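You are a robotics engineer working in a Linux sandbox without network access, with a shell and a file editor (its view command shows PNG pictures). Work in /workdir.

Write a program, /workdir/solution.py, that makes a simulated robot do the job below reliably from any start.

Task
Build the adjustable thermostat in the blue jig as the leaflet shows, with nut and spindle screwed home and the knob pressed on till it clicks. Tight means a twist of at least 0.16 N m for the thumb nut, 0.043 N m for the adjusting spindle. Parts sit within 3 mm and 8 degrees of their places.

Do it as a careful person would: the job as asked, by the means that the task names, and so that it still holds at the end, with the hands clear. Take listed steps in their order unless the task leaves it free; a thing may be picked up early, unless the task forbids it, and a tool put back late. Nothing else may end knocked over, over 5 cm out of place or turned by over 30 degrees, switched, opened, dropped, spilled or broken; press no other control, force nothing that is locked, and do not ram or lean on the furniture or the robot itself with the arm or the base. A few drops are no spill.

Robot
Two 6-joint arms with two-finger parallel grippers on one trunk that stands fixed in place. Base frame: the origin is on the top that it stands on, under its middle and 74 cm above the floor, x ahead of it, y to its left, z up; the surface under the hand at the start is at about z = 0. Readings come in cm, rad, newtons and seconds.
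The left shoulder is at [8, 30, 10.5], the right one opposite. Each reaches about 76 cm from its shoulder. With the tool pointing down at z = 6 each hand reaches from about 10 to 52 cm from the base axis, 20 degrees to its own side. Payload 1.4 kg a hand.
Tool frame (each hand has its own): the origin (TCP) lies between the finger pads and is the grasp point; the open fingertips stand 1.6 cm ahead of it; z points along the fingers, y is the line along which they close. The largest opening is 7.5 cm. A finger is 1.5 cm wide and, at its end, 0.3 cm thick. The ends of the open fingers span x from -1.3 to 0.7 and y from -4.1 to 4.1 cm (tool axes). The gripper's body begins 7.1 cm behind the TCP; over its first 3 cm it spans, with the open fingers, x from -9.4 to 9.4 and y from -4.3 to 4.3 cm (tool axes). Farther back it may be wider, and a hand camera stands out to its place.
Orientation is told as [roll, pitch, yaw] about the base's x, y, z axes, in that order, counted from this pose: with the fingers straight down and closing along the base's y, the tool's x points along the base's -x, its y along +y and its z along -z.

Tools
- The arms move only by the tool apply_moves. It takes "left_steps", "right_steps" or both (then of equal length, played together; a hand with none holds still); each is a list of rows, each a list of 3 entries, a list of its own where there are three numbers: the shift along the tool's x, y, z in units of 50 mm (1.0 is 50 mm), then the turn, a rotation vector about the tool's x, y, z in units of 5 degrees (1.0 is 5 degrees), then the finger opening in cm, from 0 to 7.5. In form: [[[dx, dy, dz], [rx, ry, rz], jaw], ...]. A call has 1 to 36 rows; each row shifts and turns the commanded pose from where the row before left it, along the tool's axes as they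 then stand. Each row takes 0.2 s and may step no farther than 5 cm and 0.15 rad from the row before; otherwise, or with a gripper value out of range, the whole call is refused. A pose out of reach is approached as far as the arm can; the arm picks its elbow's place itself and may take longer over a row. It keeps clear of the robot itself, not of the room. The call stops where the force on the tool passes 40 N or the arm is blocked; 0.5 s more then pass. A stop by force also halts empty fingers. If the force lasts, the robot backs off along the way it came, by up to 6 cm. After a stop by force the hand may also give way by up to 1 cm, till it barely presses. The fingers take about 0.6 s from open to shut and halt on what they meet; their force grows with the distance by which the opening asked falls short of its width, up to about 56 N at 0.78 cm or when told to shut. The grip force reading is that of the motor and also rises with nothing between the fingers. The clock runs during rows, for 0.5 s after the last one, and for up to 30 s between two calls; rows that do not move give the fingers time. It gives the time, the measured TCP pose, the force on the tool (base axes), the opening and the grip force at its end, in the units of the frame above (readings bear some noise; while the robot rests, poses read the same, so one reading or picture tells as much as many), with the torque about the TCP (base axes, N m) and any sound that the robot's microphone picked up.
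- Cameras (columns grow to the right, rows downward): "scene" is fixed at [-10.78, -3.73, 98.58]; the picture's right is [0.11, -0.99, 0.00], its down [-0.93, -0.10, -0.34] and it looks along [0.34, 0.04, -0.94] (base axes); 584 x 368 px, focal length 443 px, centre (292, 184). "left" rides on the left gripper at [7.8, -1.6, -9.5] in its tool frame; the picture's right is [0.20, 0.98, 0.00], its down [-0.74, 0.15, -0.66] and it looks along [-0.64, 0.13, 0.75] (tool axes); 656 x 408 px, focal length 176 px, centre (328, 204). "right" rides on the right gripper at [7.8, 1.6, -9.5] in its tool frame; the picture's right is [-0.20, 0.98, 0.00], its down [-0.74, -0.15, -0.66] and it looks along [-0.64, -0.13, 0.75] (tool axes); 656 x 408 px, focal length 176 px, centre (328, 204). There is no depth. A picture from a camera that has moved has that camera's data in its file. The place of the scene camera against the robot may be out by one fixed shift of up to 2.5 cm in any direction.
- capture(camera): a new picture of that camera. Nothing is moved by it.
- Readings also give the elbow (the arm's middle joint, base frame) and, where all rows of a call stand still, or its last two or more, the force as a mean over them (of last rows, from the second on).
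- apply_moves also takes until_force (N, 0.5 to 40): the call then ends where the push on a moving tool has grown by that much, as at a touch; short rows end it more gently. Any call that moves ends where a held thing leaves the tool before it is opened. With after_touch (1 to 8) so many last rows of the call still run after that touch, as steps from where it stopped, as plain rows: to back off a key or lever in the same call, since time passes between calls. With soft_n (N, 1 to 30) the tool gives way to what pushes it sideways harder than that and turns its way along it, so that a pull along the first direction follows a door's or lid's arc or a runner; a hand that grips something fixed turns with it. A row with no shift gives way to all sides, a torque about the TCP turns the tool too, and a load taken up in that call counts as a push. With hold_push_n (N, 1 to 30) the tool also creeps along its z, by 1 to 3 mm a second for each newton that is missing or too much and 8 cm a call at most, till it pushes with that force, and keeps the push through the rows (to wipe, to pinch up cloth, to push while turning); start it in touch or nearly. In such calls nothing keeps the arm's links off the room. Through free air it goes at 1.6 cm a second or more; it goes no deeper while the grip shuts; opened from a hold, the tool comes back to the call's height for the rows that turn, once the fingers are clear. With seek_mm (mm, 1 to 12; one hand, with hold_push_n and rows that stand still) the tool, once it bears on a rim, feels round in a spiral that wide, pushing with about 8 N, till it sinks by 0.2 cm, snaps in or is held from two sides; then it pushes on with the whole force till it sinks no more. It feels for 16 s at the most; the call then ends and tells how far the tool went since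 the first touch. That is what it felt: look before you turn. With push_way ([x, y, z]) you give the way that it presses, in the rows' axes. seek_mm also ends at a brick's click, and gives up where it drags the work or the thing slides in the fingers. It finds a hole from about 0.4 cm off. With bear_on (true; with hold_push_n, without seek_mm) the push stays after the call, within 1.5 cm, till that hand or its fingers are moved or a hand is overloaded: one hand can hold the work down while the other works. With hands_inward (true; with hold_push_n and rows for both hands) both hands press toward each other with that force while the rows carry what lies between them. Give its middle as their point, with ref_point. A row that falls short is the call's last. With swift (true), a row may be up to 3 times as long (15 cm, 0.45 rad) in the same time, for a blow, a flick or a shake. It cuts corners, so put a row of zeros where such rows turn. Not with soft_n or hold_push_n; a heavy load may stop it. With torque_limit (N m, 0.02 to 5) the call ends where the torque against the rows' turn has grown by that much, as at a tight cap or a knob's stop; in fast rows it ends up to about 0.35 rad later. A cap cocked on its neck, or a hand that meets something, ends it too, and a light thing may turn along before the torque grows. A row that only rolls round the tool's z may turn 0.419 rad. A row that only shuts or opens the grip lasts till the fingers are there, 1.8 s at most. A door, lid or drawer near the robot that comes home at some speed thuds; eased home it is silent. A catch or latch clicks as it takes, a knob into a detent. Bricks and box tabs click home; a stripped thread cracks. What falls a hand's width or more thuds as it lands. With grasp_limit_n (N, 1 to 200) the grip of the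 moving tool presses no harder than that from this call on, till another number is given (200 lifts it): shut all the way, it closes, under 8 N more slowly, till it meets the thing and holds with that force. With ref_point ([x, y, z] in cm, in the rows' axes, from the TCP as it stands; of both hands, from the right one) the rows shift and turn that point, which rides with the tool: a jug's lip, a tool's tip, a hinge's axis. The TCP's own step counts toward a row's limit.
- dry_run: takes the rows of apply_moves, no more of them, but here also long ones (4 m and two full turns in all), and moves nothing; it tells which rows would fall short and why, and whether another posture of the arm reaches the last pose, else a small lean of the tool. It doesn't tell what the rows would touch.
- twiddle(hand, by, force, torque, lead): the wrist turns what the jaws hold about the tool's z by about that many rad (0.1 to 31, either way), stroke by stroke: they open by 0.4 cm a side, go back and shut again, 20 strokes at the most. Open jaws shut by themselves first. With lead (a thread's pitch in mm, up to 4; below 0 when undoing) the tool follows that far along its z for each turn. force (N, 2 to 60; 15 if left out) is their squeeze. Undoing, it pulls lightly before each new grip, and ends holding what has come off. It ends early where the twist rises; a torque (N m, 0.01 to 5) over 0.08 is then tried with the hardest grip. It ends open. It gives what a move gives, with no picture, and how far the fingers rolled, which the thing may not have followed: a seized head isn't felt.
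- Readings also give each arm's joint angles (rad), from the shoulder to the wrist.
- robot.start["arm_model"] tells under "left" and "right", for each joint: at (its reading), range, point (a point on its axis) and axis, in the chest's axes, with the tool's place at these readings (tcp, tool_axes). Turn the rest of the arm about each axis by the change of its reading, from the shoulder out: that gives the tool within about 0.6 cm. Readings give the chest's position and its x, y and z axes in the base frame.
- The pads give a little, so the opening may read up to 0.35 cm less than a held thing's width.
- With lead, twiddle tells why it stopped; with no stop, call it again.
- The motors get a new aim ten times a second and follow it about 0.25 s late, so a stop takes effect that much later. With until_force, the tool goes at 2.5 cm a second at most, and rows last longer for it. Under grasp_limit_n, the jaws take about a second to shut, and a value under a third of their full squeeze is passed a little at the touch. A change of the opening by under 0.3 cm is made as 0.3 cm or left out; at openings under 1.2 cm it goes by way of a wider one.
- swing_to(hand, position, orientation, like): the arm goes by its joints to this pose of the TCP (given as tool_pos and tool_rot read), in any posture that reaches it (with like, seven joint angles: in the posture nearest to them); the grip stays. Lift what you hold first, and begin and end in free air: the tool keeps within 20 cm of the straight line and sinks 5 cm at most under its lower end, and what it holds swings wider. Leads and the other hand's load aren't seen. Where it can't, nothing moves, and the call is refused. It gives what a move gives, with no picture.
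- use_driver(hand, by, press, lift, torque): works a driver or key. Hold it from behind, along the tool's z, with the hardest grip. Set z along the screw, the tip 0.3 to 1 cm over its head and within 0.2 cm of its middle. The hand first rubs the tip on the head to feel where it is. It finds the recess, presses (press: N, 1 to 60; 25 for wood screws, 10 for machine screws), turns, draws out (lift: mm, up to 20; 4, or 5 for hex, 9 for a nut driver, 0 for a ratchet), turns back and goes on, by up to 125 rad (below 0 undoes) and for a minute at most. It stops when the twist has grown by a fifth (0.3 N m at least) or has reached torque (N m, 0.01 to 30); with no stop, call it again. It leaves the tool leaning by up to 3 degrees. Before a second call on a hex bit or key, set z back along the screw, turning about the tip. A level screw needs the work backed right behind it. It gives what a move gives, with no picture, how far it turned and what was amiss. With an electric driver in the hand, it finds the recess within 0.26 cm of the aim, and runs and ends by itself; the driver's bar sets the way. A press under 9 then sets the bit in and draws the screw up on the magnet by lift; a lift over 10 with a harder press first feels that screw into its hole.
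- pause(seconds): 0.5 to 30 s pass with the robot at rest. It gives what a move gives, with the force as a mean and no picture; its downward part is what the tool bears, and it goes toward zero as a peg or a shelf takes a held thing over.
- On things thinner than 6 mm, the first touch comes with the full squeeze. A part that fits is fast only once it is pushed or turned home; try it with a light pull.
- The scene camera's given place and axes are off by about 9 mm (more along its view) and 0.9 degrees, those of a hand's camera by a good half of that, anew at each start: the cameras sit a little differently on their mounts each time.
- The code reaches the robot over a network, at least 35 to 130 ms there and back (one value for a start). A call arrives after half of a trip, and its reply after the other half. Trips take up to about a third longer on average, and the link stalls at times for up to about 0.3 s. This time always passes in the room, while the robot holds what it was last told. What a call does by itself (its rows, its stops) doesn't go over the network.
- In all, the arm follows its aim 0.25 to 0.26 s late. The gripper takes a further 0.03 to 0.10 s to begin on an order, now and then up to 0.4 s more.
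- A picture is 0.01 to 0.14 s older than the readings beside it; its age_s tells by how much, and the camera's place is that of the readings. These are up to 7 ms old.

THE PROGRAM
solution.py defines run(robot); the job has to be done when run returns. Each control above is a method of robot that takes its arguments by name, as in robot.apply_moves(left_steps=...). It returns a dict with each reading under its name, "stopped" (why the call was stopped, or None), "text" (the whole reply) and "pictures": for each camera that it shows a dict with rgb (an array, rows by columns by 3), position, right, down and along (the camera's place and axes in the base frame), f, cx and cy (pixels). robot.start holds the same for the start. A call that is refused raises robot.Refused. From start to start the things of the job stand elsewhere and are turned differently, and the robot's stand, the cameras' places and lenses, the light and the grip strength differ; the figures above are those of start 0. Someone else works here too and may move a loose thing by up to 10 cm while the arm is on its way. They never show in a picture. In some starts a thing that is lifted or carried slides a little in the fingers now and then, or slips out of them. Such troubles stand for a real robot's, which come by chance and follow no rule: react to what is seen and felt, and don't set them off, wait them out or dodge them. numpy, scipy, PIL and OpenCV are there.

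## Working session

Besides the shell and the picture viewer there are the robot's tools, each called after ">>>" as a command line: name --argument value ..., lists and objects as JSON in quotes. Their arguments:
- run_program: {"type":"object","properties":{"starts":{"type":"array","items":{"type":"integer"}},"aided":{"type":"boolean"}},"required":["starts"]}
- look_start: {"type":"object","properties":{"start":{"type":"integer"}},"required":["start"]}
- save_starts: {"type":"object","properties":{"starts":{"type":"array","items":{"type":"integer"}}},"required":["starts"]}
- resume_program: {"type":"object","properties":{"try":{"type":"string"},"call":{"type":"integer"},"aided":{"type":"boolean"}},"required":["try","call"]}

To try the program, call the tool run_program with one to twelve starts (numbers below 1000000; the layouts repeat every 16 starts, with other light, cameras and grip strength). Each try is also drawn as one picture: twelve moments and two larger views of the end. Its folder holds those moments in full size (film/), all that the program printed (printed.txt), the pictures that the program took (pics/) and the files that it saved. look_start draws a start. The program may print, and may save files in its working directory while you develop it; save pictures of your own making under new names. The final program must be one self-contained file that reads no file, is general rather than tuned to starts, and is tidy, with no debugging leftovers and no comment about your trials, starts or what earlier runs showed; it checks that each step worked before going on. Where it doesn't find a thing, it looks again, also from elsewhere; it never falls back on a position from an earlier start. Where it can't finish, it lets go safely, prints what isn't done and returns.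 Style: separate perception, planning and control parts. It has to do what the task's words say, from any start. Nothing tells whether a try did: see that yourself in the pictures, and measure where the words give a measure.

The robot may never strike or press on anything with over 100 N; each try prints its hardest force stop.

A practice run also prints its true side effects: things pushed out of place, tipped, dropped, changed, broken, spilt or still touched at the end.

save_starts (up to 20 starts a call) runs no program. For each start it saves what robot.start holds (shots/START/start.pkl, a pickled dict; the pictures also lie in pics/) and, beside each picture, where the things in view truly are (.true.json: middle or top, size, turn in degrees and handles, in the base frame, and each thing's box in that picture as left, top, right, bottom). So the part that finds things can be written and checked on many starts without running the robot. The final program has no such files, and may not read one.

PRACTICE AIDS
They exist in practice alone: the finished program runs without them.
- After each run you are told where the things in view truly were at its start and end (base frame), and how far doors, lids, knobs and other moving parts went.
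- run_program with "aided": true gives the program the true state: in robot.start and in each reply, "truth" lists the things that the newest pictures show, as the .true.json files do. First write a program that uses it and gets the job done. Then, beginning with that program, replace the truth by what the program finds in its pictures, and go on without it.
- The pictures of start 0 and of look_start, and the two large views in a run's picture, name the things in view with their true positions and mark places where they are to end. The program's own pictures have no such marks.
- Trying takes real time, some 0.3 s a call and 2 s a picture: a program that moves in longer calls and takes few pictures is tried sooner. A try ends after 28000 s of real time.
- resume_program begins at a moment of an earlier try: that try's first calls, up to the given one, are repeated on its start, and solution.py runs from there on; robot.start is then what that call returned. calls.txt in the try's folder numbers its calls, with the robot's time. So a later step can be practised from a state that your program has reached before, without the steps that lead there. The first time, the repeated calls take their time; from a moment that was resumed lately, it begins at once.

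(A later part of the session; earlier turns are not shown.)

View /workdir/v/scenes0.png

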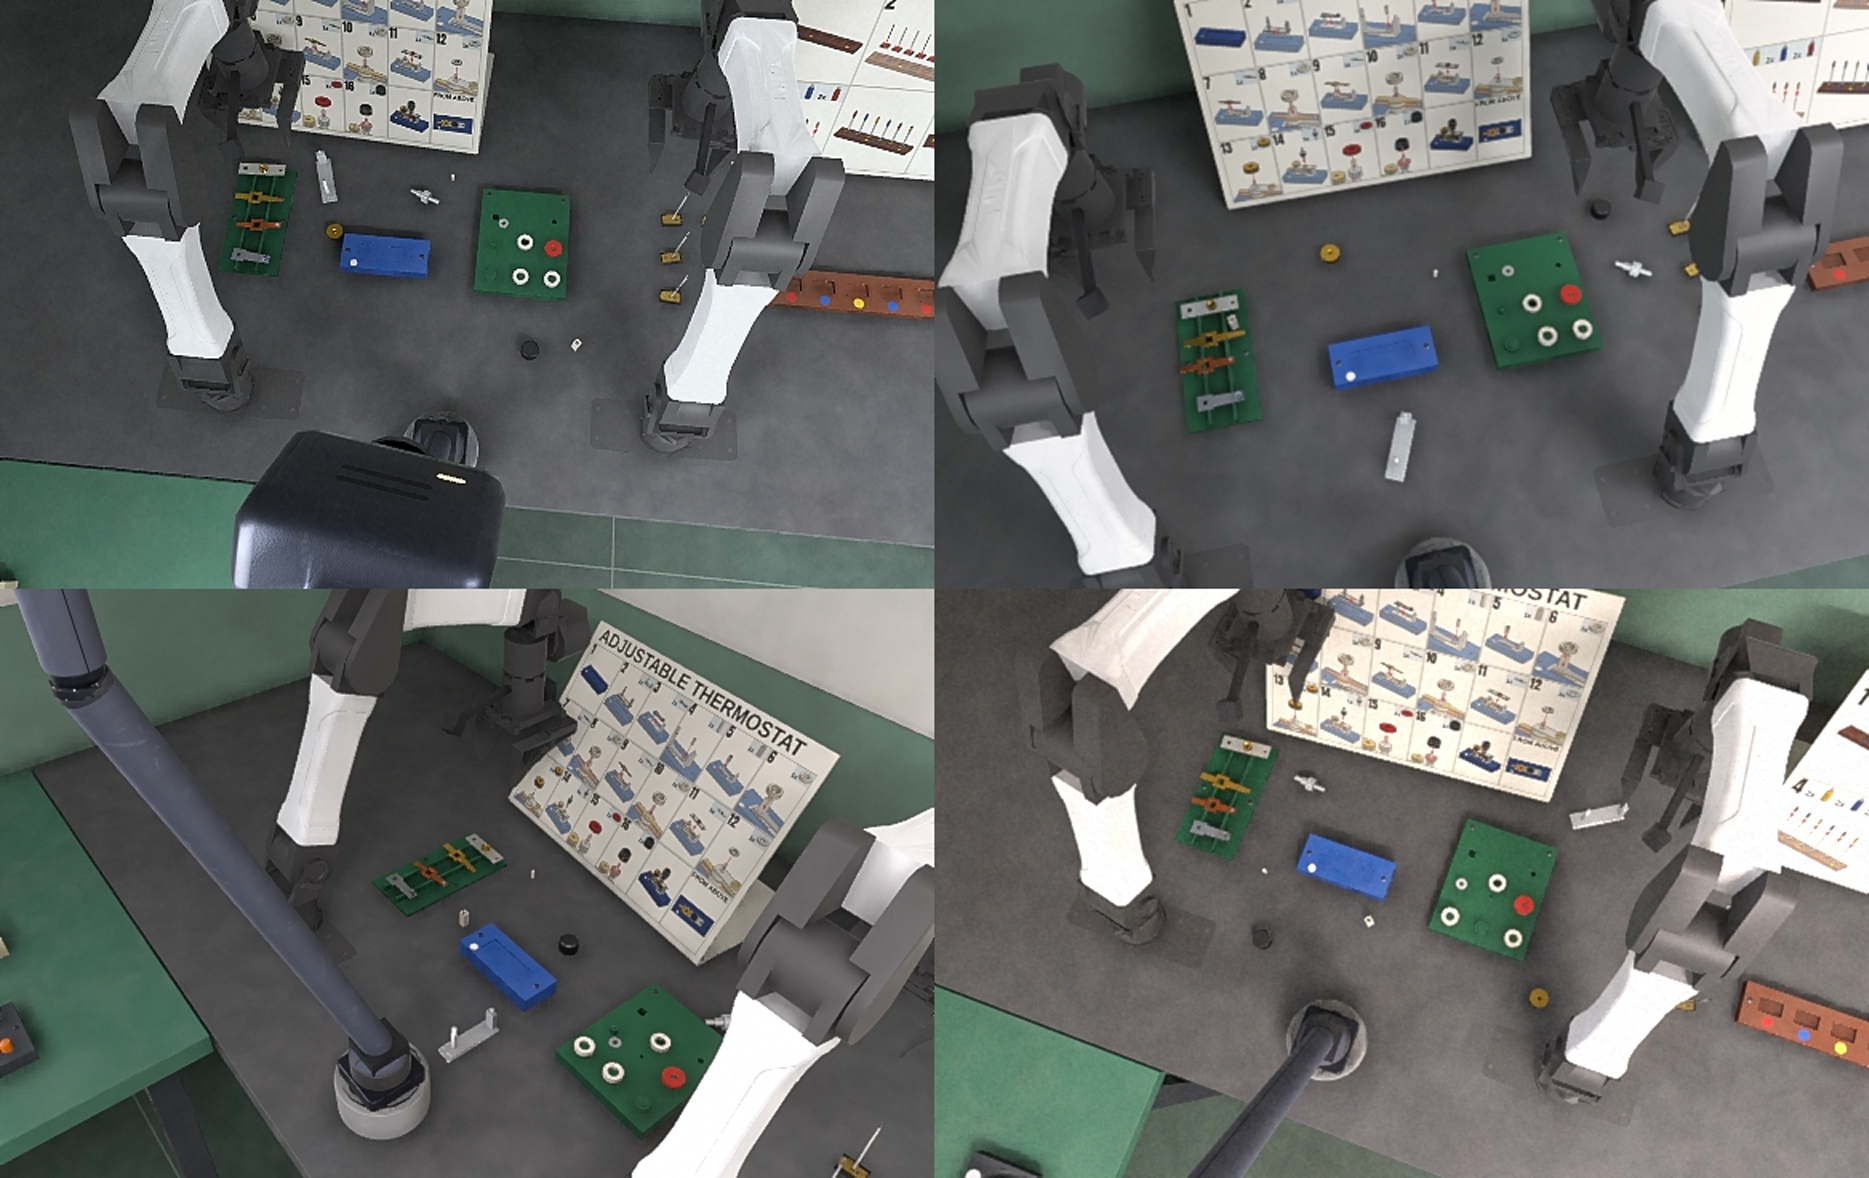

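View /workdir/v/scenes1.png

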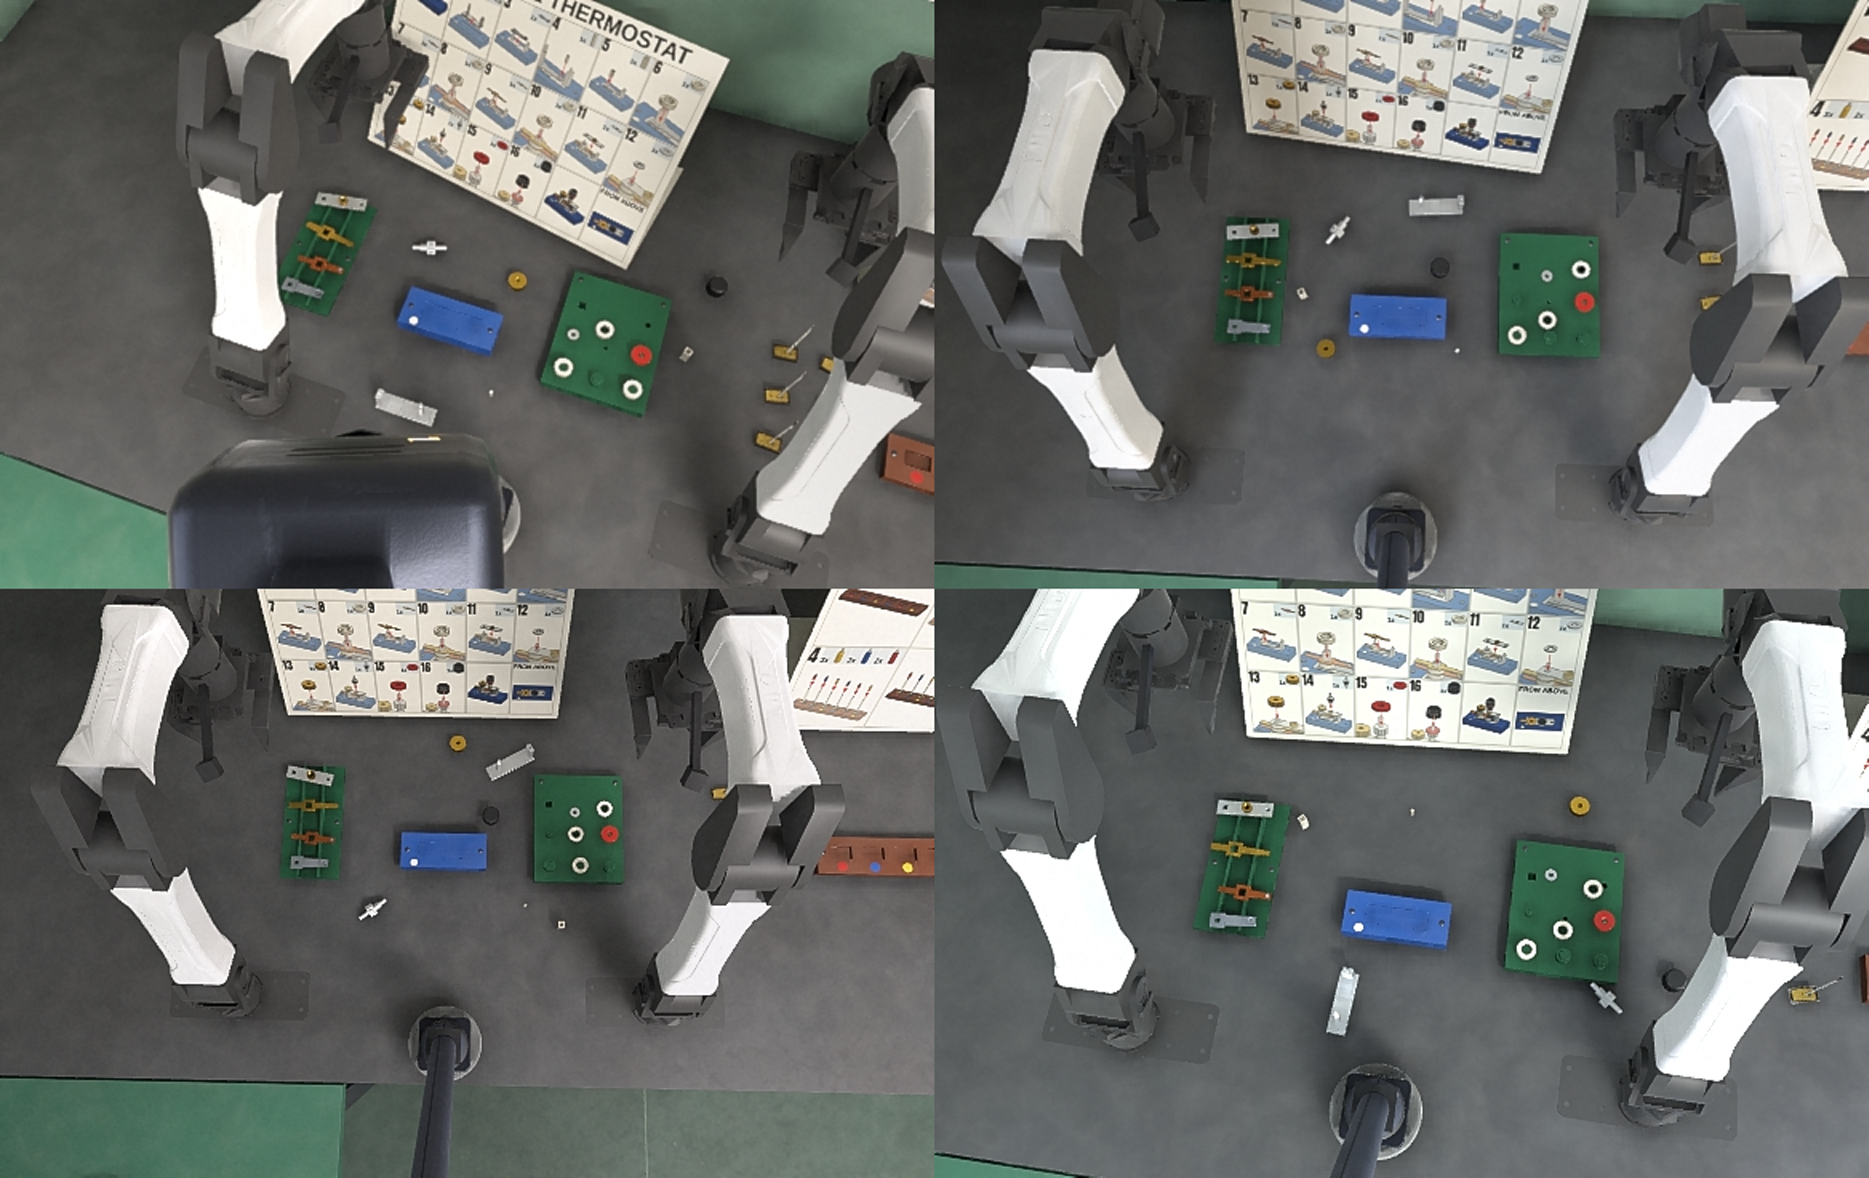

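View /workdir/v/scenes2.png

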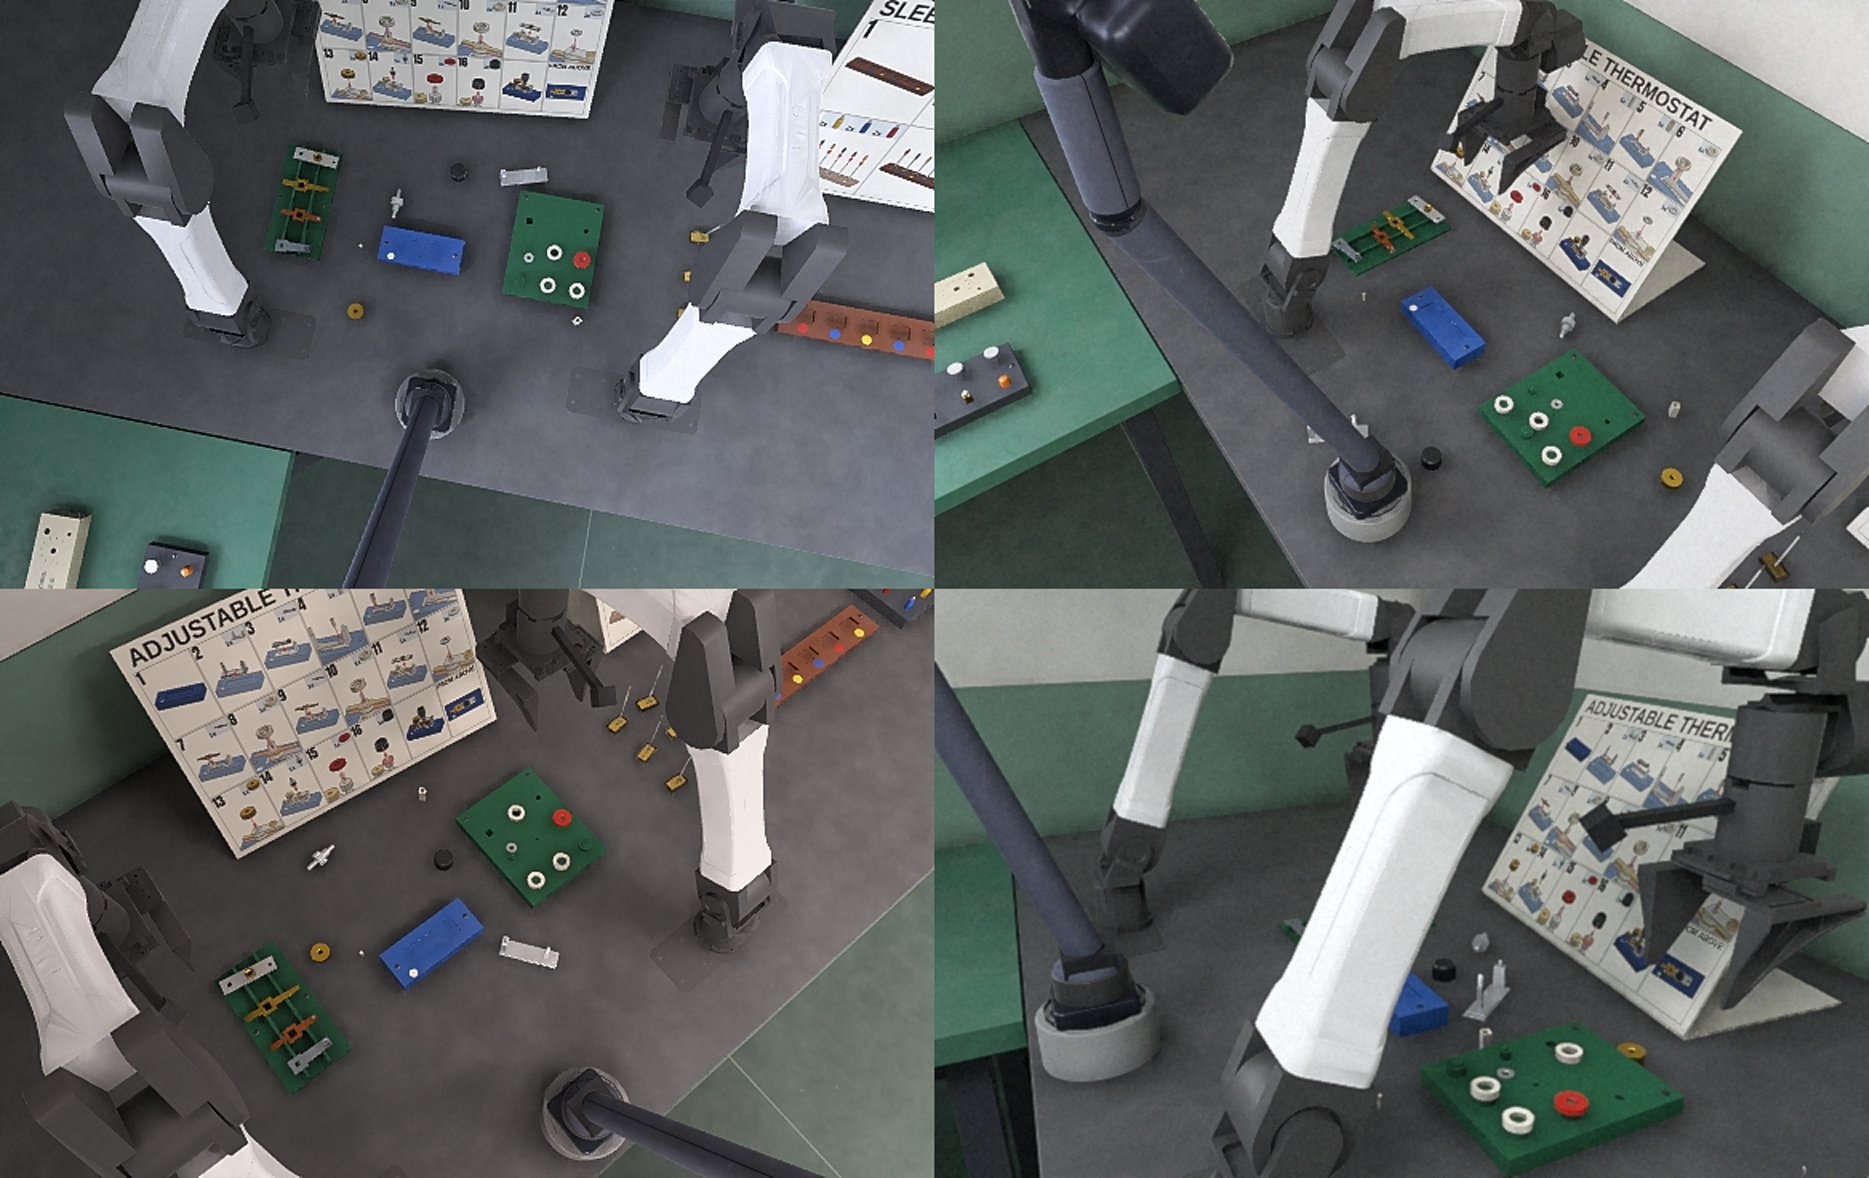

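View /workdir/v/scenes3.png

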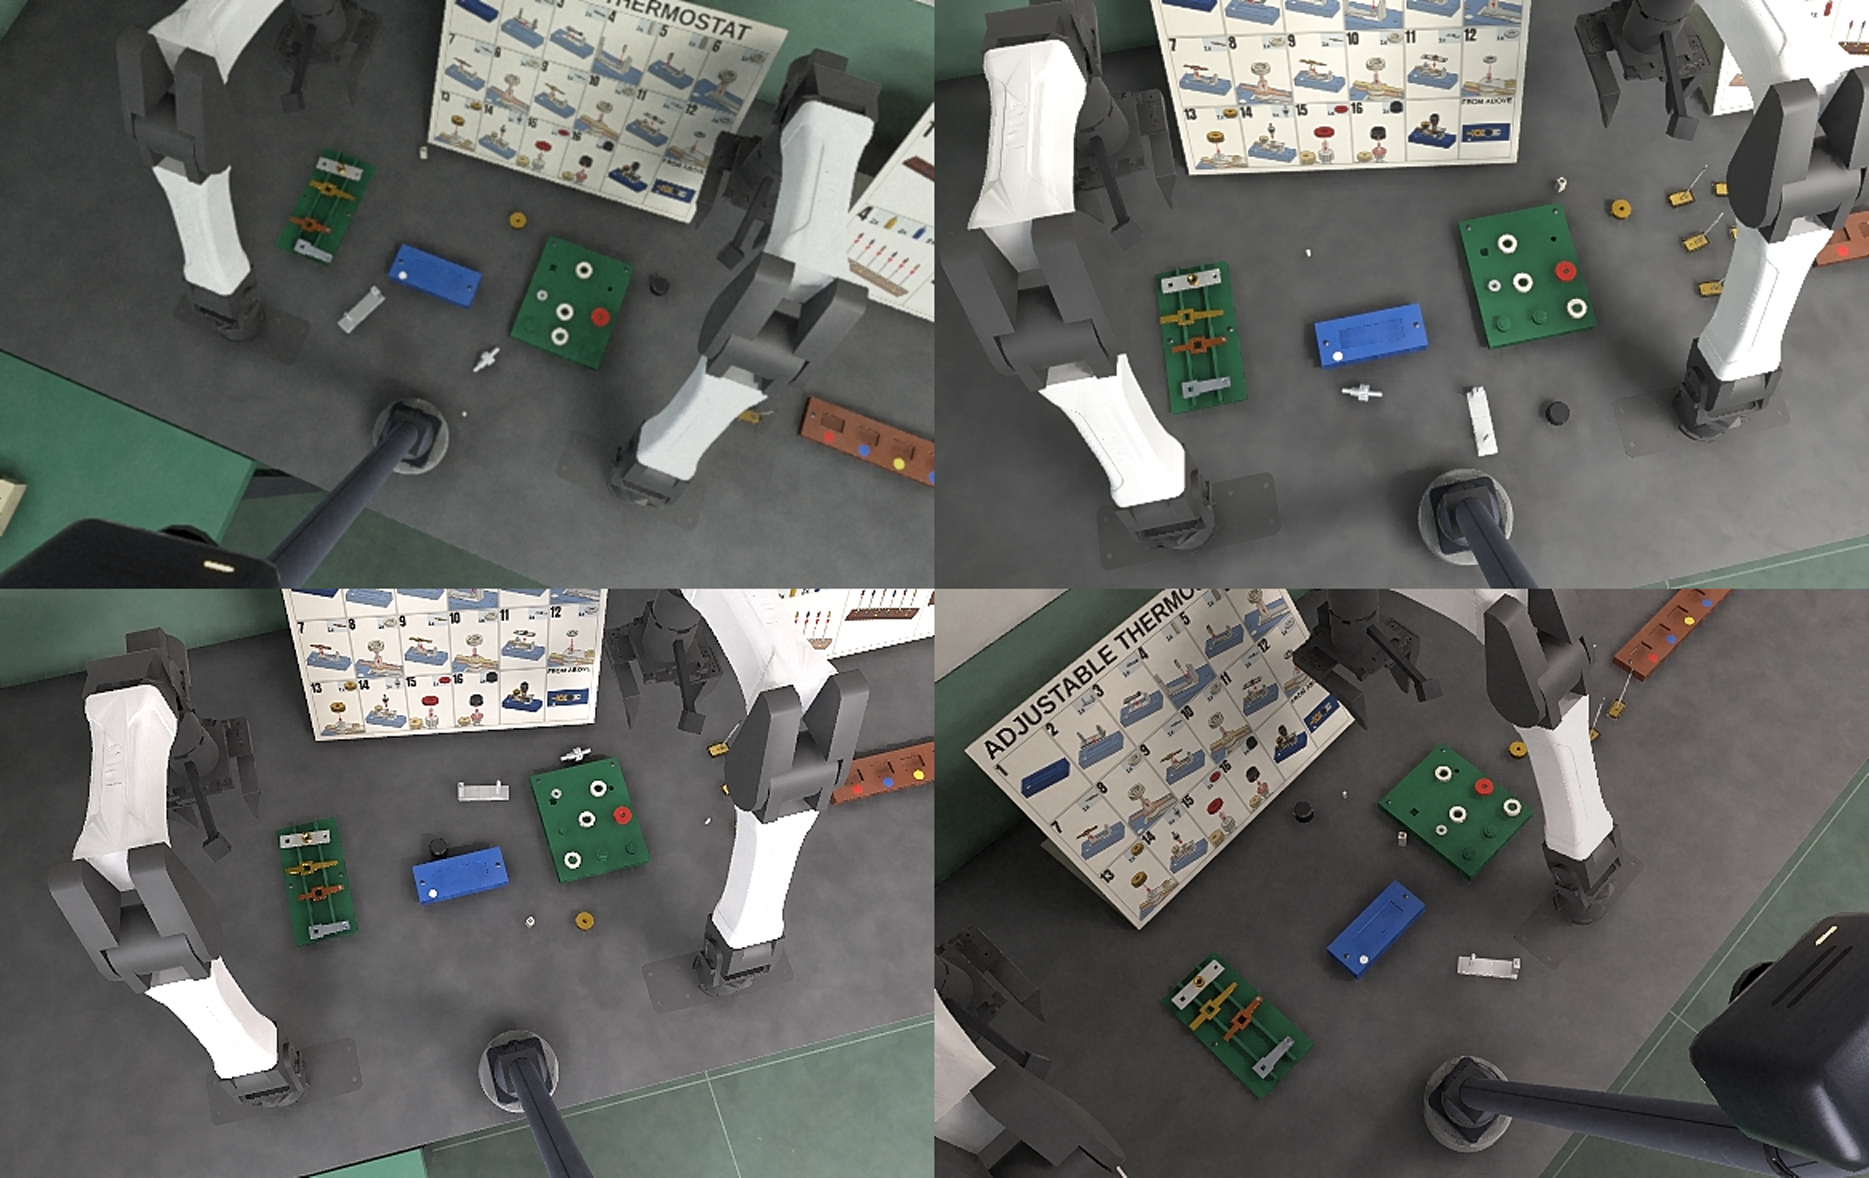

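```bash
cd /workdir; cat > solution.py <<'EOF'
import numpy as np, pickle, time, os
from scipy.spatial.transform import Rotation as Rot
R0=np.diag([-1.,1.,-1.])
def rpy2R(r): return Rot.from_euler('xyz',r).as_matrix()@R0
def R2rpy(R): return Rot.from_matrix(R@R0).as_euler('xyz')
def rows_to(p0,Ra,p1,Rb,jaw,step=2.5,astep=0.12):
    rv=Rot.from_matrix(Ra.T@Rb).as_rotvec()
    n=max(1,int(np.ceil(max(np.linalg.norm(p1-p0)/step,np.linalg.norm(rv)/astep))))
    rows=[];R=Ra
    for i in range(n):
        rows.append([list(map(float,R.T@(p1-p0)/n/5)),list(map(float,np.degrees(rv/n)/5)),jaw])
        R=R@Rot.from_rotvec(rv/n).as_matrix()
    return rows
def run(robot):
    print(os.getcwd(), os.listdir('.'), os.cpu_count())
    st=robot.start
    last=[st]
    def pose(h): return np.array(last[0][h+'_tool_pos']),rpy2R(last[0][h+'_tool_rot'])
    def mv(h,rows,**k):
        t=time.time()
        r=robot.apply_moves(**{h+'_steps':rows},**k); last[0]=r
        print('mv',h,len(rows),r['time'],r[h+'_tool_pos'],r[h+'_tool_rot'],r[h+'_ft_force'],r['stopped'],list(r['pictures']),round(time.time()-t,2))
        return r
    def goto(h,p,rpy,jaw=7.5):
        p0,Ra=pose(h); print('goto',p,rpy)
        return mv(h,rows_to(p0,Ra,np.array(p,float),rpy2R(rpy),jaw))
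    z=[[0,0,0],[0,0,0],7.5]
    r=mv('left',[z]); print(r['text']); print({k:v for k,v in r.items() if k not in('text','pictures')})
    for i in range(3): mv('left',[z])
    for i in range(4): mv('left',[[[0,0.02,0],[0,0,0],7.5]])
    for i in range(4): mv('left',[[[0,0,-0.02],[0,0,0],7.5]])
    goto('left',[33,25,16],[0,0,0])
    for y in (25,13,3):
        goto('left',[40,y,18],[0,-0.3,0])
        t=time.time(); r=robot.capture(camera='left'); print(time.time()-t)
        goto('left',[42,y,26],[0,-0.45,0])
        r=robot.capture(camera='left')
        goto('left',[38,y,9],[0,-0.1,0])
        r=robot.capture(camera='left')
    print(r['text']); print(list(r))
    goto('left',[30,10,10],[0,0,0]); robot.capture(camera='left')
    goto('left',[30,10,10],[0,0,0],0.0); robot.capture(camera='left')
    r=robot.dry_run(left_steps=[[[0,-8,0],[0,0,0],3]]); print(r)
EOF
```

```text
(no output)
```

>>> run_program --starts '[0]' --aided true

```text
start 0: the program ran to its end; ended at 29 s after 36 calls; force stops 0; side effects: none; picture: runs/003_start0/film.png
truly, at the start (base frame, cm): thermostat bracket middle [39.5, 21.9, 2.1], turned 18.0 degrees; bimetal strip middle [25.4, 30.6, 1.8], turned -95.0 degrees; ceramic push pin middle [41.7, 2.5, 0.7], turned 40.0 degrees; ceramic spacer middle [31.2, -9.3, 1.9], turned -90.0 degrees; copper contact blade middle [30.6, 30.4, 1.6], turned -86.0 degrees; ceramic spacer middle [25.5, -8.9, 2.7], turned -93.0 degrees; brass contact blade middle [35.0, 31.1, 1.4], turned -91.0 degrees; ceramic spacer middle [25.5, -13.4, 2.7], turned -90.0 degrees; steel bridge middle [39.8, 31.7, 1.8], turned -88.0 degrees; washer middle [34.1, -5.9, 1.7], turned -85.0 degrees; red stop ring middle [30.3, -13.4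, 2.6], turned -90.0 degrees; thumb nut middle [30.7, 19.0, 0.6], turned -135.0 degrees; adjusting spindle middle [37.9, 6.4, 0.9], turned 70.0 degrees; black knob middle [15.3, -11.0, 0.9], turned -88.0 degrees; stiff-lead thermostat middle [37.6, -31.2, 4.7], turned -84.0 degrees; stiff-lead thermostat middle [37.6, -37.3, 4.7], turned -103.0 degrees
truly, at the end (base frame, cm): thermostat bracket middle [39.5, 21.9, 2.1], turned 18.0 degrees; bimetal strip middle [25.4, 30.6, 1.8], turned -95.0 degrees; ceramic push pin middle [41.7, 2.5, 0.7], turned 40.0 degrees; ceramic spacer middle [31.2, -9.3, 1.9], turned -90.0 degrees; copper contact blade middle [30.6, 30.4, 1.6], turned -86.0 degrees; ceramic spacer middle [25.5, -8.9, 2.7], turned -93.0 degrees; brass contact blade middle [35.0, 31.1, 1.4], turned -91.0 degrees; ceramic spacer middle [25.5, -13.4, 2.7], turned -90.0 degrees; steel bridge middle [39.8, 31.7, 1.8], turned -88.0 degrees; washer middle [34.1, -5.9, 1.7], turned -85.0 degrees; red stop ring middle [30.3, -13.4, 2.6], turned -90.0 degrees; thumb nut middle [30.7, 19.0, 0.6], turned -135.0 degrees; adjusting spindle middle [37.9, 6.4, 0.9], turned 70.0 degrees; black knob middle [15.3, -11.0, 0.9], turned -88.0 degrees; stiff-lead thermostat middle [37.6, -31.2, 4.7], turned -84.0 degrees; stiff-lead thermostat middle [37.6, -37.3, 4.7], turned -103.0 degrees
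d would fall short: row 1 (row 1: joint 4 at its end (1 is at the shoulder); short by 23.2 cm and 0.0 rad; no clear posture reaches the last pose from here)', 'left hand would fall short': 'row 1 (row 1: joint 4 at its end (1 is at the shoulder); short by 23.2 cm and 0.0 rad; no clear posture reaches the last pose from here)', 'truth': [{'name': 'thermostat bracket', 'centre': [39.5, 21.9, 2.1], 'size': [7.4, 2.2, 4.2], 'yaw': 18.0, 'tilt': 0, 'foot_top_z': [0.0, 4.2]}, {'name': 'bimetal strip', 'centre': [25.4, 30.6, 1.8], 'size': [5.5, 1.8, 0.7], 'yaw': -95.0, 'tilt': 0, 'foot_top_z': [1.4, 2.1]}, {'name': 'ceramic push pin', 'centre': [41.7, 2.5, 0.7], 'size': [0.4, 0.4, 1.3], 'yaw': 40.0, 'tilt': 0, 'foot_top_z': [0.0, 1.3]}, {'name': 'ceramic spacer', 'centre': [31.2, -9.3, 1.9], 'size': [2.2, 2.2, 0.6], 'yaw': -90.0, 'tilt': 0, 'foot_top_z': [1.6, 2.2]}, {'name': 'copper contact blade', 'centre': [30.6, 30.4, 1.6], 'size': [6.5, 1.8, 0.4], 'yaw': -86.0, 'tilt': 0, 'foot_top_z': [1.4, 1.8]}, {'name': 'ceramic spacer', 'centre': [25.5, -8.9, 2.7], 'size': [2.2, 2.2, 0.6], 'yaw': -93.0, 'tilt': 0, 'foot_top_z': [2.4, 3.0]}, {'name': 'brass contact blade', 'centre': [35.0, 31.1, 1.4], 'size': [7.4, 1.8, 0.4], 'yaw': -91.0, 'tilt': 0, 'foot_top_z': [1.1, 1.6]}, {'name': 'ceramic spacer', 'centre': [25.5, -13.4, 2.7], 'size': [2.2, 2.2, 0.6], 'yaw': -90.0, 'tilt': 0, 'foot_top_z': [2.4, 3.0]}, {'name': 'steel bridge', 'centre': [39.8, 31.7, 1.8], 'size': [7.0, 1.8, 0.7], 'yaw': -88.0, 'tilt': 0, 'foot_top_z': [1.4, 2.1]}, {'name': 'washer', 'centre': [34.1, -5.9, 1.7], 'size': [1.4, 1.4, 0.2], 'yaw': -85.0, 'tilt': 0, 'foot_top_z': [1.6, 1.8]}, {'name': 'red stop ring', 'centre': [30.3, -13.4, 2.6], 'size': [2.4, 2.4, 0.4], 'yaw': -90.0, 'tilt': 0, 'foot_top_z': [2.4, 2.8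]}, {'name': 'thumb nut', 'centre': [30.7, 19.0, 0.6], 'size': [2.4, 2.4, 1.2], 'yaw': -135.0, 'tilt': 0, 'foot_top_z': [0.0, 1.2]}, {'name': 'adjusting spindle', 'centre': [37.9, 6.4, 0.9], 'size': [1.8, 1.8, 4.7], 'yaw': 70.0, 'tilt': 90, 'foot_top_z': [0.0, 1.8]}, {'name': 'black knob', 'centre': [15.3, -11.0, 0.9], 'size': [2.6, 2.6, 1.7], 'yaw': -88.0, 'tilt': 0, 'foot_top_z': [0.0, 1.7]}, {'name': 'stiff-lead thermostat', 'centre': [37.6, -31.2, 4.7], 'size': [3.0, 1.8, 9.4], 'yaw': -84.0, 'tilt': 0, 'foot_top_z': [0.0, 9.4]}, {'name': 'stiff-lead thermostat', 'centre': [37.6, -37.3, 4.7], 'size': [3.0, 1.8, 9.4], 'yaw': -103.0, 'tilt': 0, 'foot_top_z': [0.0, 9.4]}], 'pictures': {}}
```

```bash
cd /workdir; ls runs/003_start0 runs/003_start0/pics | head -70; cut -c1-900 runs/003_start0/printed.txt | head -120; head -5 runs/003_start0/calls.txt
```

```text
runs/003_start0:
calls.txt
film
film.png
pics
printed.txt
solution.py

runs/003_start0/pics:
000_left.json
000_left.png
000_right.json
000_right.png
000_scene.json
000_scene.png
017_left.json
017_left.png
019_left.json
019_left.png
021_left.json
021_left.png
024_left.json
024_left.png
026_left.json
026_left.png
028_left.json
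028_left.png
031_left.json
031_left.png
033_left.json
033_left.png
035_left.json
035_left.png
037_left.json
037_left.png
040_left.json
040_left.png
/workdir/runs/003_start0 ['.link', 'solution.py', 'printed.txt', 'pics'] 2
mv left 1 0.8 [39.78, 29.43, 11.48] [-0.01, 0.012, 0.003] [-0.2, -0.1, 0.5] None [] 0.34
time: 0.8
left_tool_pos: [39.78, 29.43, 11.48]
left_tool_rot: [-0.01, 0.012, 0.003]
left_ft_force: [-0.2, -0.1, 0.5]
left_mean force: [0.11, -0.1, -0.34]
left_wrist_torque: [-0.02, 0.01, -0.01]
left_finger_gap: 7.5
left_grasp_force: 0.0
left_joint angles: [0.01, 0.44, 0.0, 1.328, 1.384, 1.56, 0.014]
left_elbow: [19.3, 29.9, 34.42]
right_tool_pos: [39.8, -29.4, 12.21]
right_tool_rot: [0.014, 0.019, -0.009]
right_ft_force: [0.3, 0.4, 0.5]
right_mean force: [-0.24, -0.11, 0.09]
right_wrist_torque: [0.02, 0.02, 0.0]
right_finger_gap: 7.5
right_grasp_force: 0.0
right_joint angles: [0.009, 0.45, 0.0, 1.285, 1.426, 1.557, 0.016]
right_elbow: [19.5, -29.9, 34.3]
left joints allow a turn about the tool's z of: [2.094, -2.094]
chest position: [0.02, -0.0, 10.5]
chest axes: [[1.0, 0.0, 0.0], [0.0, 1.0, 0.0], [0.0, 0.0, 1.0]]
{'stopped': None, 'time': 0.8, 'left_tool_pos': [39.78, 29.43, 11.48], 'left_tool_rot': [-0.01, 0.012, 0.003], 'left_ft_force': [-0.2, -0.1, 0.5], 'left_mean force': [0.11, -0.1, -0.34], 'left_wrist_torque': [-0.02, 0.01, -0.01], 'left_finger_gap': 7.5, 'left_grasp_force': 0.0, 'left_joint angles': [0.01, 0.44, 0.0, 1.328, 1.384, 1.56, 0.014], 'left_elbow': [19.3, 29.9, 34.42], 'right_tool_pos': [39.8, -29.4, 12.21], 'right_tool_rot': [0.014, 0.019, -0.009], 'right_ft_force': [0.3, 0.4, 0.5], 'right_mean force': [-0.24, -0.11, 0.09], 'right_wrist_torque': [0.02, 0.02, 0.0], 'right_finger_gap': 7.5, 'right_grasp_force': 0.0, 'right_joint angles': [0.009, 0.45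, 0.0, 1.285, 1.426, 1.557, 0.016], 'right_elbow': [19.5, -29.9, 34.3], "left joints allow a turn about the tool's z of": [2.094, -2.094], 'chest position': [0.02, -0.0, 10.5], 'chest axes': [[1.0, 0.0, 0.0], [0.0, 1.0, 0.0], [0.0, 0.
mv left 1 1.6 [39.78, 29.43, 11.48] [-0.01, 0.012, 0.003] [-0.4, -0.6, -0.3] None [] 0.36
mv left 1 2.4 [39.78, 29.43, 11.48] [-0.01, 0.012, 0.003] [0.4, -0.7, 0.0] None [] 0.31
mv left 1 3.1 [39.78, 29.43, 11.48] [-0.01, 0.012, 0.003] [0.5, -0.2, 0.0] None [] 0.32
mv left 1 3.9 [39.78, 29.46, 11.48] [-0.01, 0.012, 0.003] [-0.4, 0.6, -0.6] None [] 0.31
mv left 1 4.7 [39.78, 29.48, 11.48] [-0.01, 0.012, 0.005] [0.0, -0.5, -0.9] None [] 0.31
mv left 1 5.5 [39.78, 29.51, 11.48] [-0.01, 0.012, 0.005] [-0.1, 0.1, -0.3] None [] 0.31
mv left 1 6.3 [39.78, 29.53, 11.48] [-0.01, 0.01, 0.005] [0.0, -1.4, 0.7] None [] 0.4
mv left 1 7.1 [39.77, 29.56, 11.48] [-0.011, 0.012, 0.007] [-0.3, -1.2, -0.3] None [] 0.3
mv left 1 7.8 [39.76, 29.57, 11.49] [-0.011, 0.012, 0.007] [-1.0, -0.7, -1.4] None [] 0.32
mv left 1 8.6 [39.7, 29.62, 11.5] [-0.011, 0.016, 0.007] [-3.5, -0.9, -2.0] None [] 0.31
mv left 1 9.4 [39.59, 29.65, 11.53] [-0.011, 0.019, 0.007] [-3.0, -0.1, -2.6] None [] 0.31
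goto [33, 25, 16] [0, 0, 0]
mv left 4 10.8 [33.73, 25.24, 16.05] [-0.009, -0.01, -0.016] [3.6, -0.8, 1.5] None [] 0.54
goto [40, 25, 18] [0, -0.3, 0]
mv left 3 11.9 [38.65, 25.28, 17.18] [0.013, -0.239, 0.003] [1.9, 0.0, -1.4] None [] 0.72
0.5401318073272705
goto [42, 25, 26] [0, -0.45, 0]
mv left 4 13.4 [42.5, 24.93, 27.73] [-0.019, -0.541, 0.019] [-4.3, 2.2, -2.5] None [] 0.68
goto [38, 25, 9] [0, -0.1, 0]
mv left 8 15.7 [37.14, 25.22, 9.17] [0.02, -0.07, -0.002] [0.3, -1.6, 1.1] None [] 0.98
goto [40, 13, 18] [0, -0.3, 0]
mv left 7 17.7 [39.99, 12.91, 17.85] [-0.032, -0.312, -0.009] [-4.3, 2.8, -2.4] None [] 0.93
0.5821690559387207
goto [42, 13, 26] [0, -0.45, 0]
mv left 4 19.2 [41.79, 12.98, 24.23] [-0.002, -0.426, 0.007] [-1.8, 1.4, -0.6] None [] 0.7
goto [38, 13, 9] [0, -0.1, 0]
mv left 7 21.2 [37.46, 13.32, 9.68] [0.028, -0.096, -0.007] [-1.0, -0.5, 1.3] None [] 0.93
goto [40, 3, 18] [0, -0.3, 0]
mv left 6 23.1 [40.66, 2.71, 17.82] [-0.045, -0.309, 0.005] [-4.9, 3.4, -2.4] None [] 0.85
0.5634431838989258
goto [42, 3, 26] [0, -0.45, 0]
mv left 4 24.0 [40.42, 3.09, 17.91] [-0.028, -0.302, 0.007] [-4.6, 4.9, -4.9] None [] 0.44
goto [38, 3, 9] [0, -0.1, 0]
mv left 4 25.5 [37.85, 3.42, 9.31] [0.027, -0.11, -0.002] [0.0, -0.2, 1.4] None [] 0.72
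taken
['stopped', 'text', 'taken', 'truth', 'pictures']
goto [30, 10, 10] [0, 0, 0]
mv left 5 27.2 [30.14, 9.48, 8.98] [0.012, 0.018, 0.014] [3.2, -2.7, 0.6] None [] 0.84
goto [30, 10, 10] [0, 0, 0]
mv left 1 28.6 [30.22, 9.75, 9.85] [-0.011, -0.005, 0.0] [2.9, -3.7, 0.0] None [] 0.61
{'stopped': None, 'text': 'left hand would fall short: row 1 (row 1: joint 4 at its end (1 is at the shoulder); short by 23.2 cm and 0.0 rad; no clear posture reaches the last pose from here)', 'left hand would fall short': 'row 1 (row 1: joint 4 at its end (1 is at the shoulder); short by 23.2 cm and 0.0 rad; no clear posture reaches the last pose from here)', 'truth': [{'name': 'thermostat bracket', 'centre': [39.5, 21.9, 2.1], 'size': [7.4, 2.2, 4.2], 'yaw': 18.0, 'tilt': 0, 'foot_top_z': [0.0, 4.2]}, {'name': 'bimetal strip', 'centre': [25.4, 30.6, 1.8], 'size': [5.5, 1.8, 0.7], 'yaw': -95.0, 'tilt': 0, 'foot_top_z': [1.4, 2.1]}, {'name': 'ceramic push pin', 'centre': [41.7, 2.5, 0.7], 'size': [0.4, 0.4, 1.3], 'yaw': 40.0, 'tilt': 0, 'foot_top_z': [0.0, 1.3]}, {'name': 'ceramic spacer', 'centre': [31.2, -9.3, 1.9], 'size': [2.2, 2.2, 0.6], 'yaw': -90.0, 'tilt': 0, 'foot_top_z': [1.6,
1 0.8 s apply_moves
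2 1.6 s apply_moves
3 2.4 s apply_moves
4 3.1 s apply_moves
5 3.9 s apply_moves
```

```bash
cd /workdir; cat > vw.py <<'EOF'
#!/usr/bin/env python3
"""vw.py out scale cols [rot] files...  (file[:x0,y0,x1,y1])"""
import sys,cv2,numpy as np
out,scale,cols=sys.argv[1],float(sys.argv[2]),int(sys.argv[3]); fs=sys.argv[4:]
rot=fs[0]=='rot'
if rot: fs=fs[1:]
ims=[]
for f in fs:
    c=None
    if ':' in f: f,c=f.split(':'); c=list(map(int,c.split(',')))
    im=cv2.imread(f)
    if c: im=im[c[1]:c[3],c[0]:c[2]]
    if rot: im=im[::-1,::-1]
    im=cv2.resize(im,None,fx=scale,fy=scale,interpolation=cv2.INTER_CUBIC)
    cv2.putText(im,f.split('/')[-1][:-4],(4,14),0,0.5,(0,255,255),1)
    ims.append(im)
H=max(i.shape[0] for i in ims);W=max(i.shape[1] for i in ims)
ims=[np.pad(i,((0,H-i.shape[0]),(0,W-i.shape[1]),(0,0))) for i in ims]
while len(ims)%cols: ims.append(np.zeros_like(ims[0]))
cv2.imwrite('/workdir/v/'+out+'.png',np.vstack([np.hstack(ims[i:i+cols]) for i in range(0,len(ims),cols)]))
EOF
chmod +x vw.py; P=runs/003_start0/pics; ./vw.py a 1 3 rot $P/0{17,19,21,24,26,28,31,33,35,37,40}_left.png
```

```text
(no output)
```

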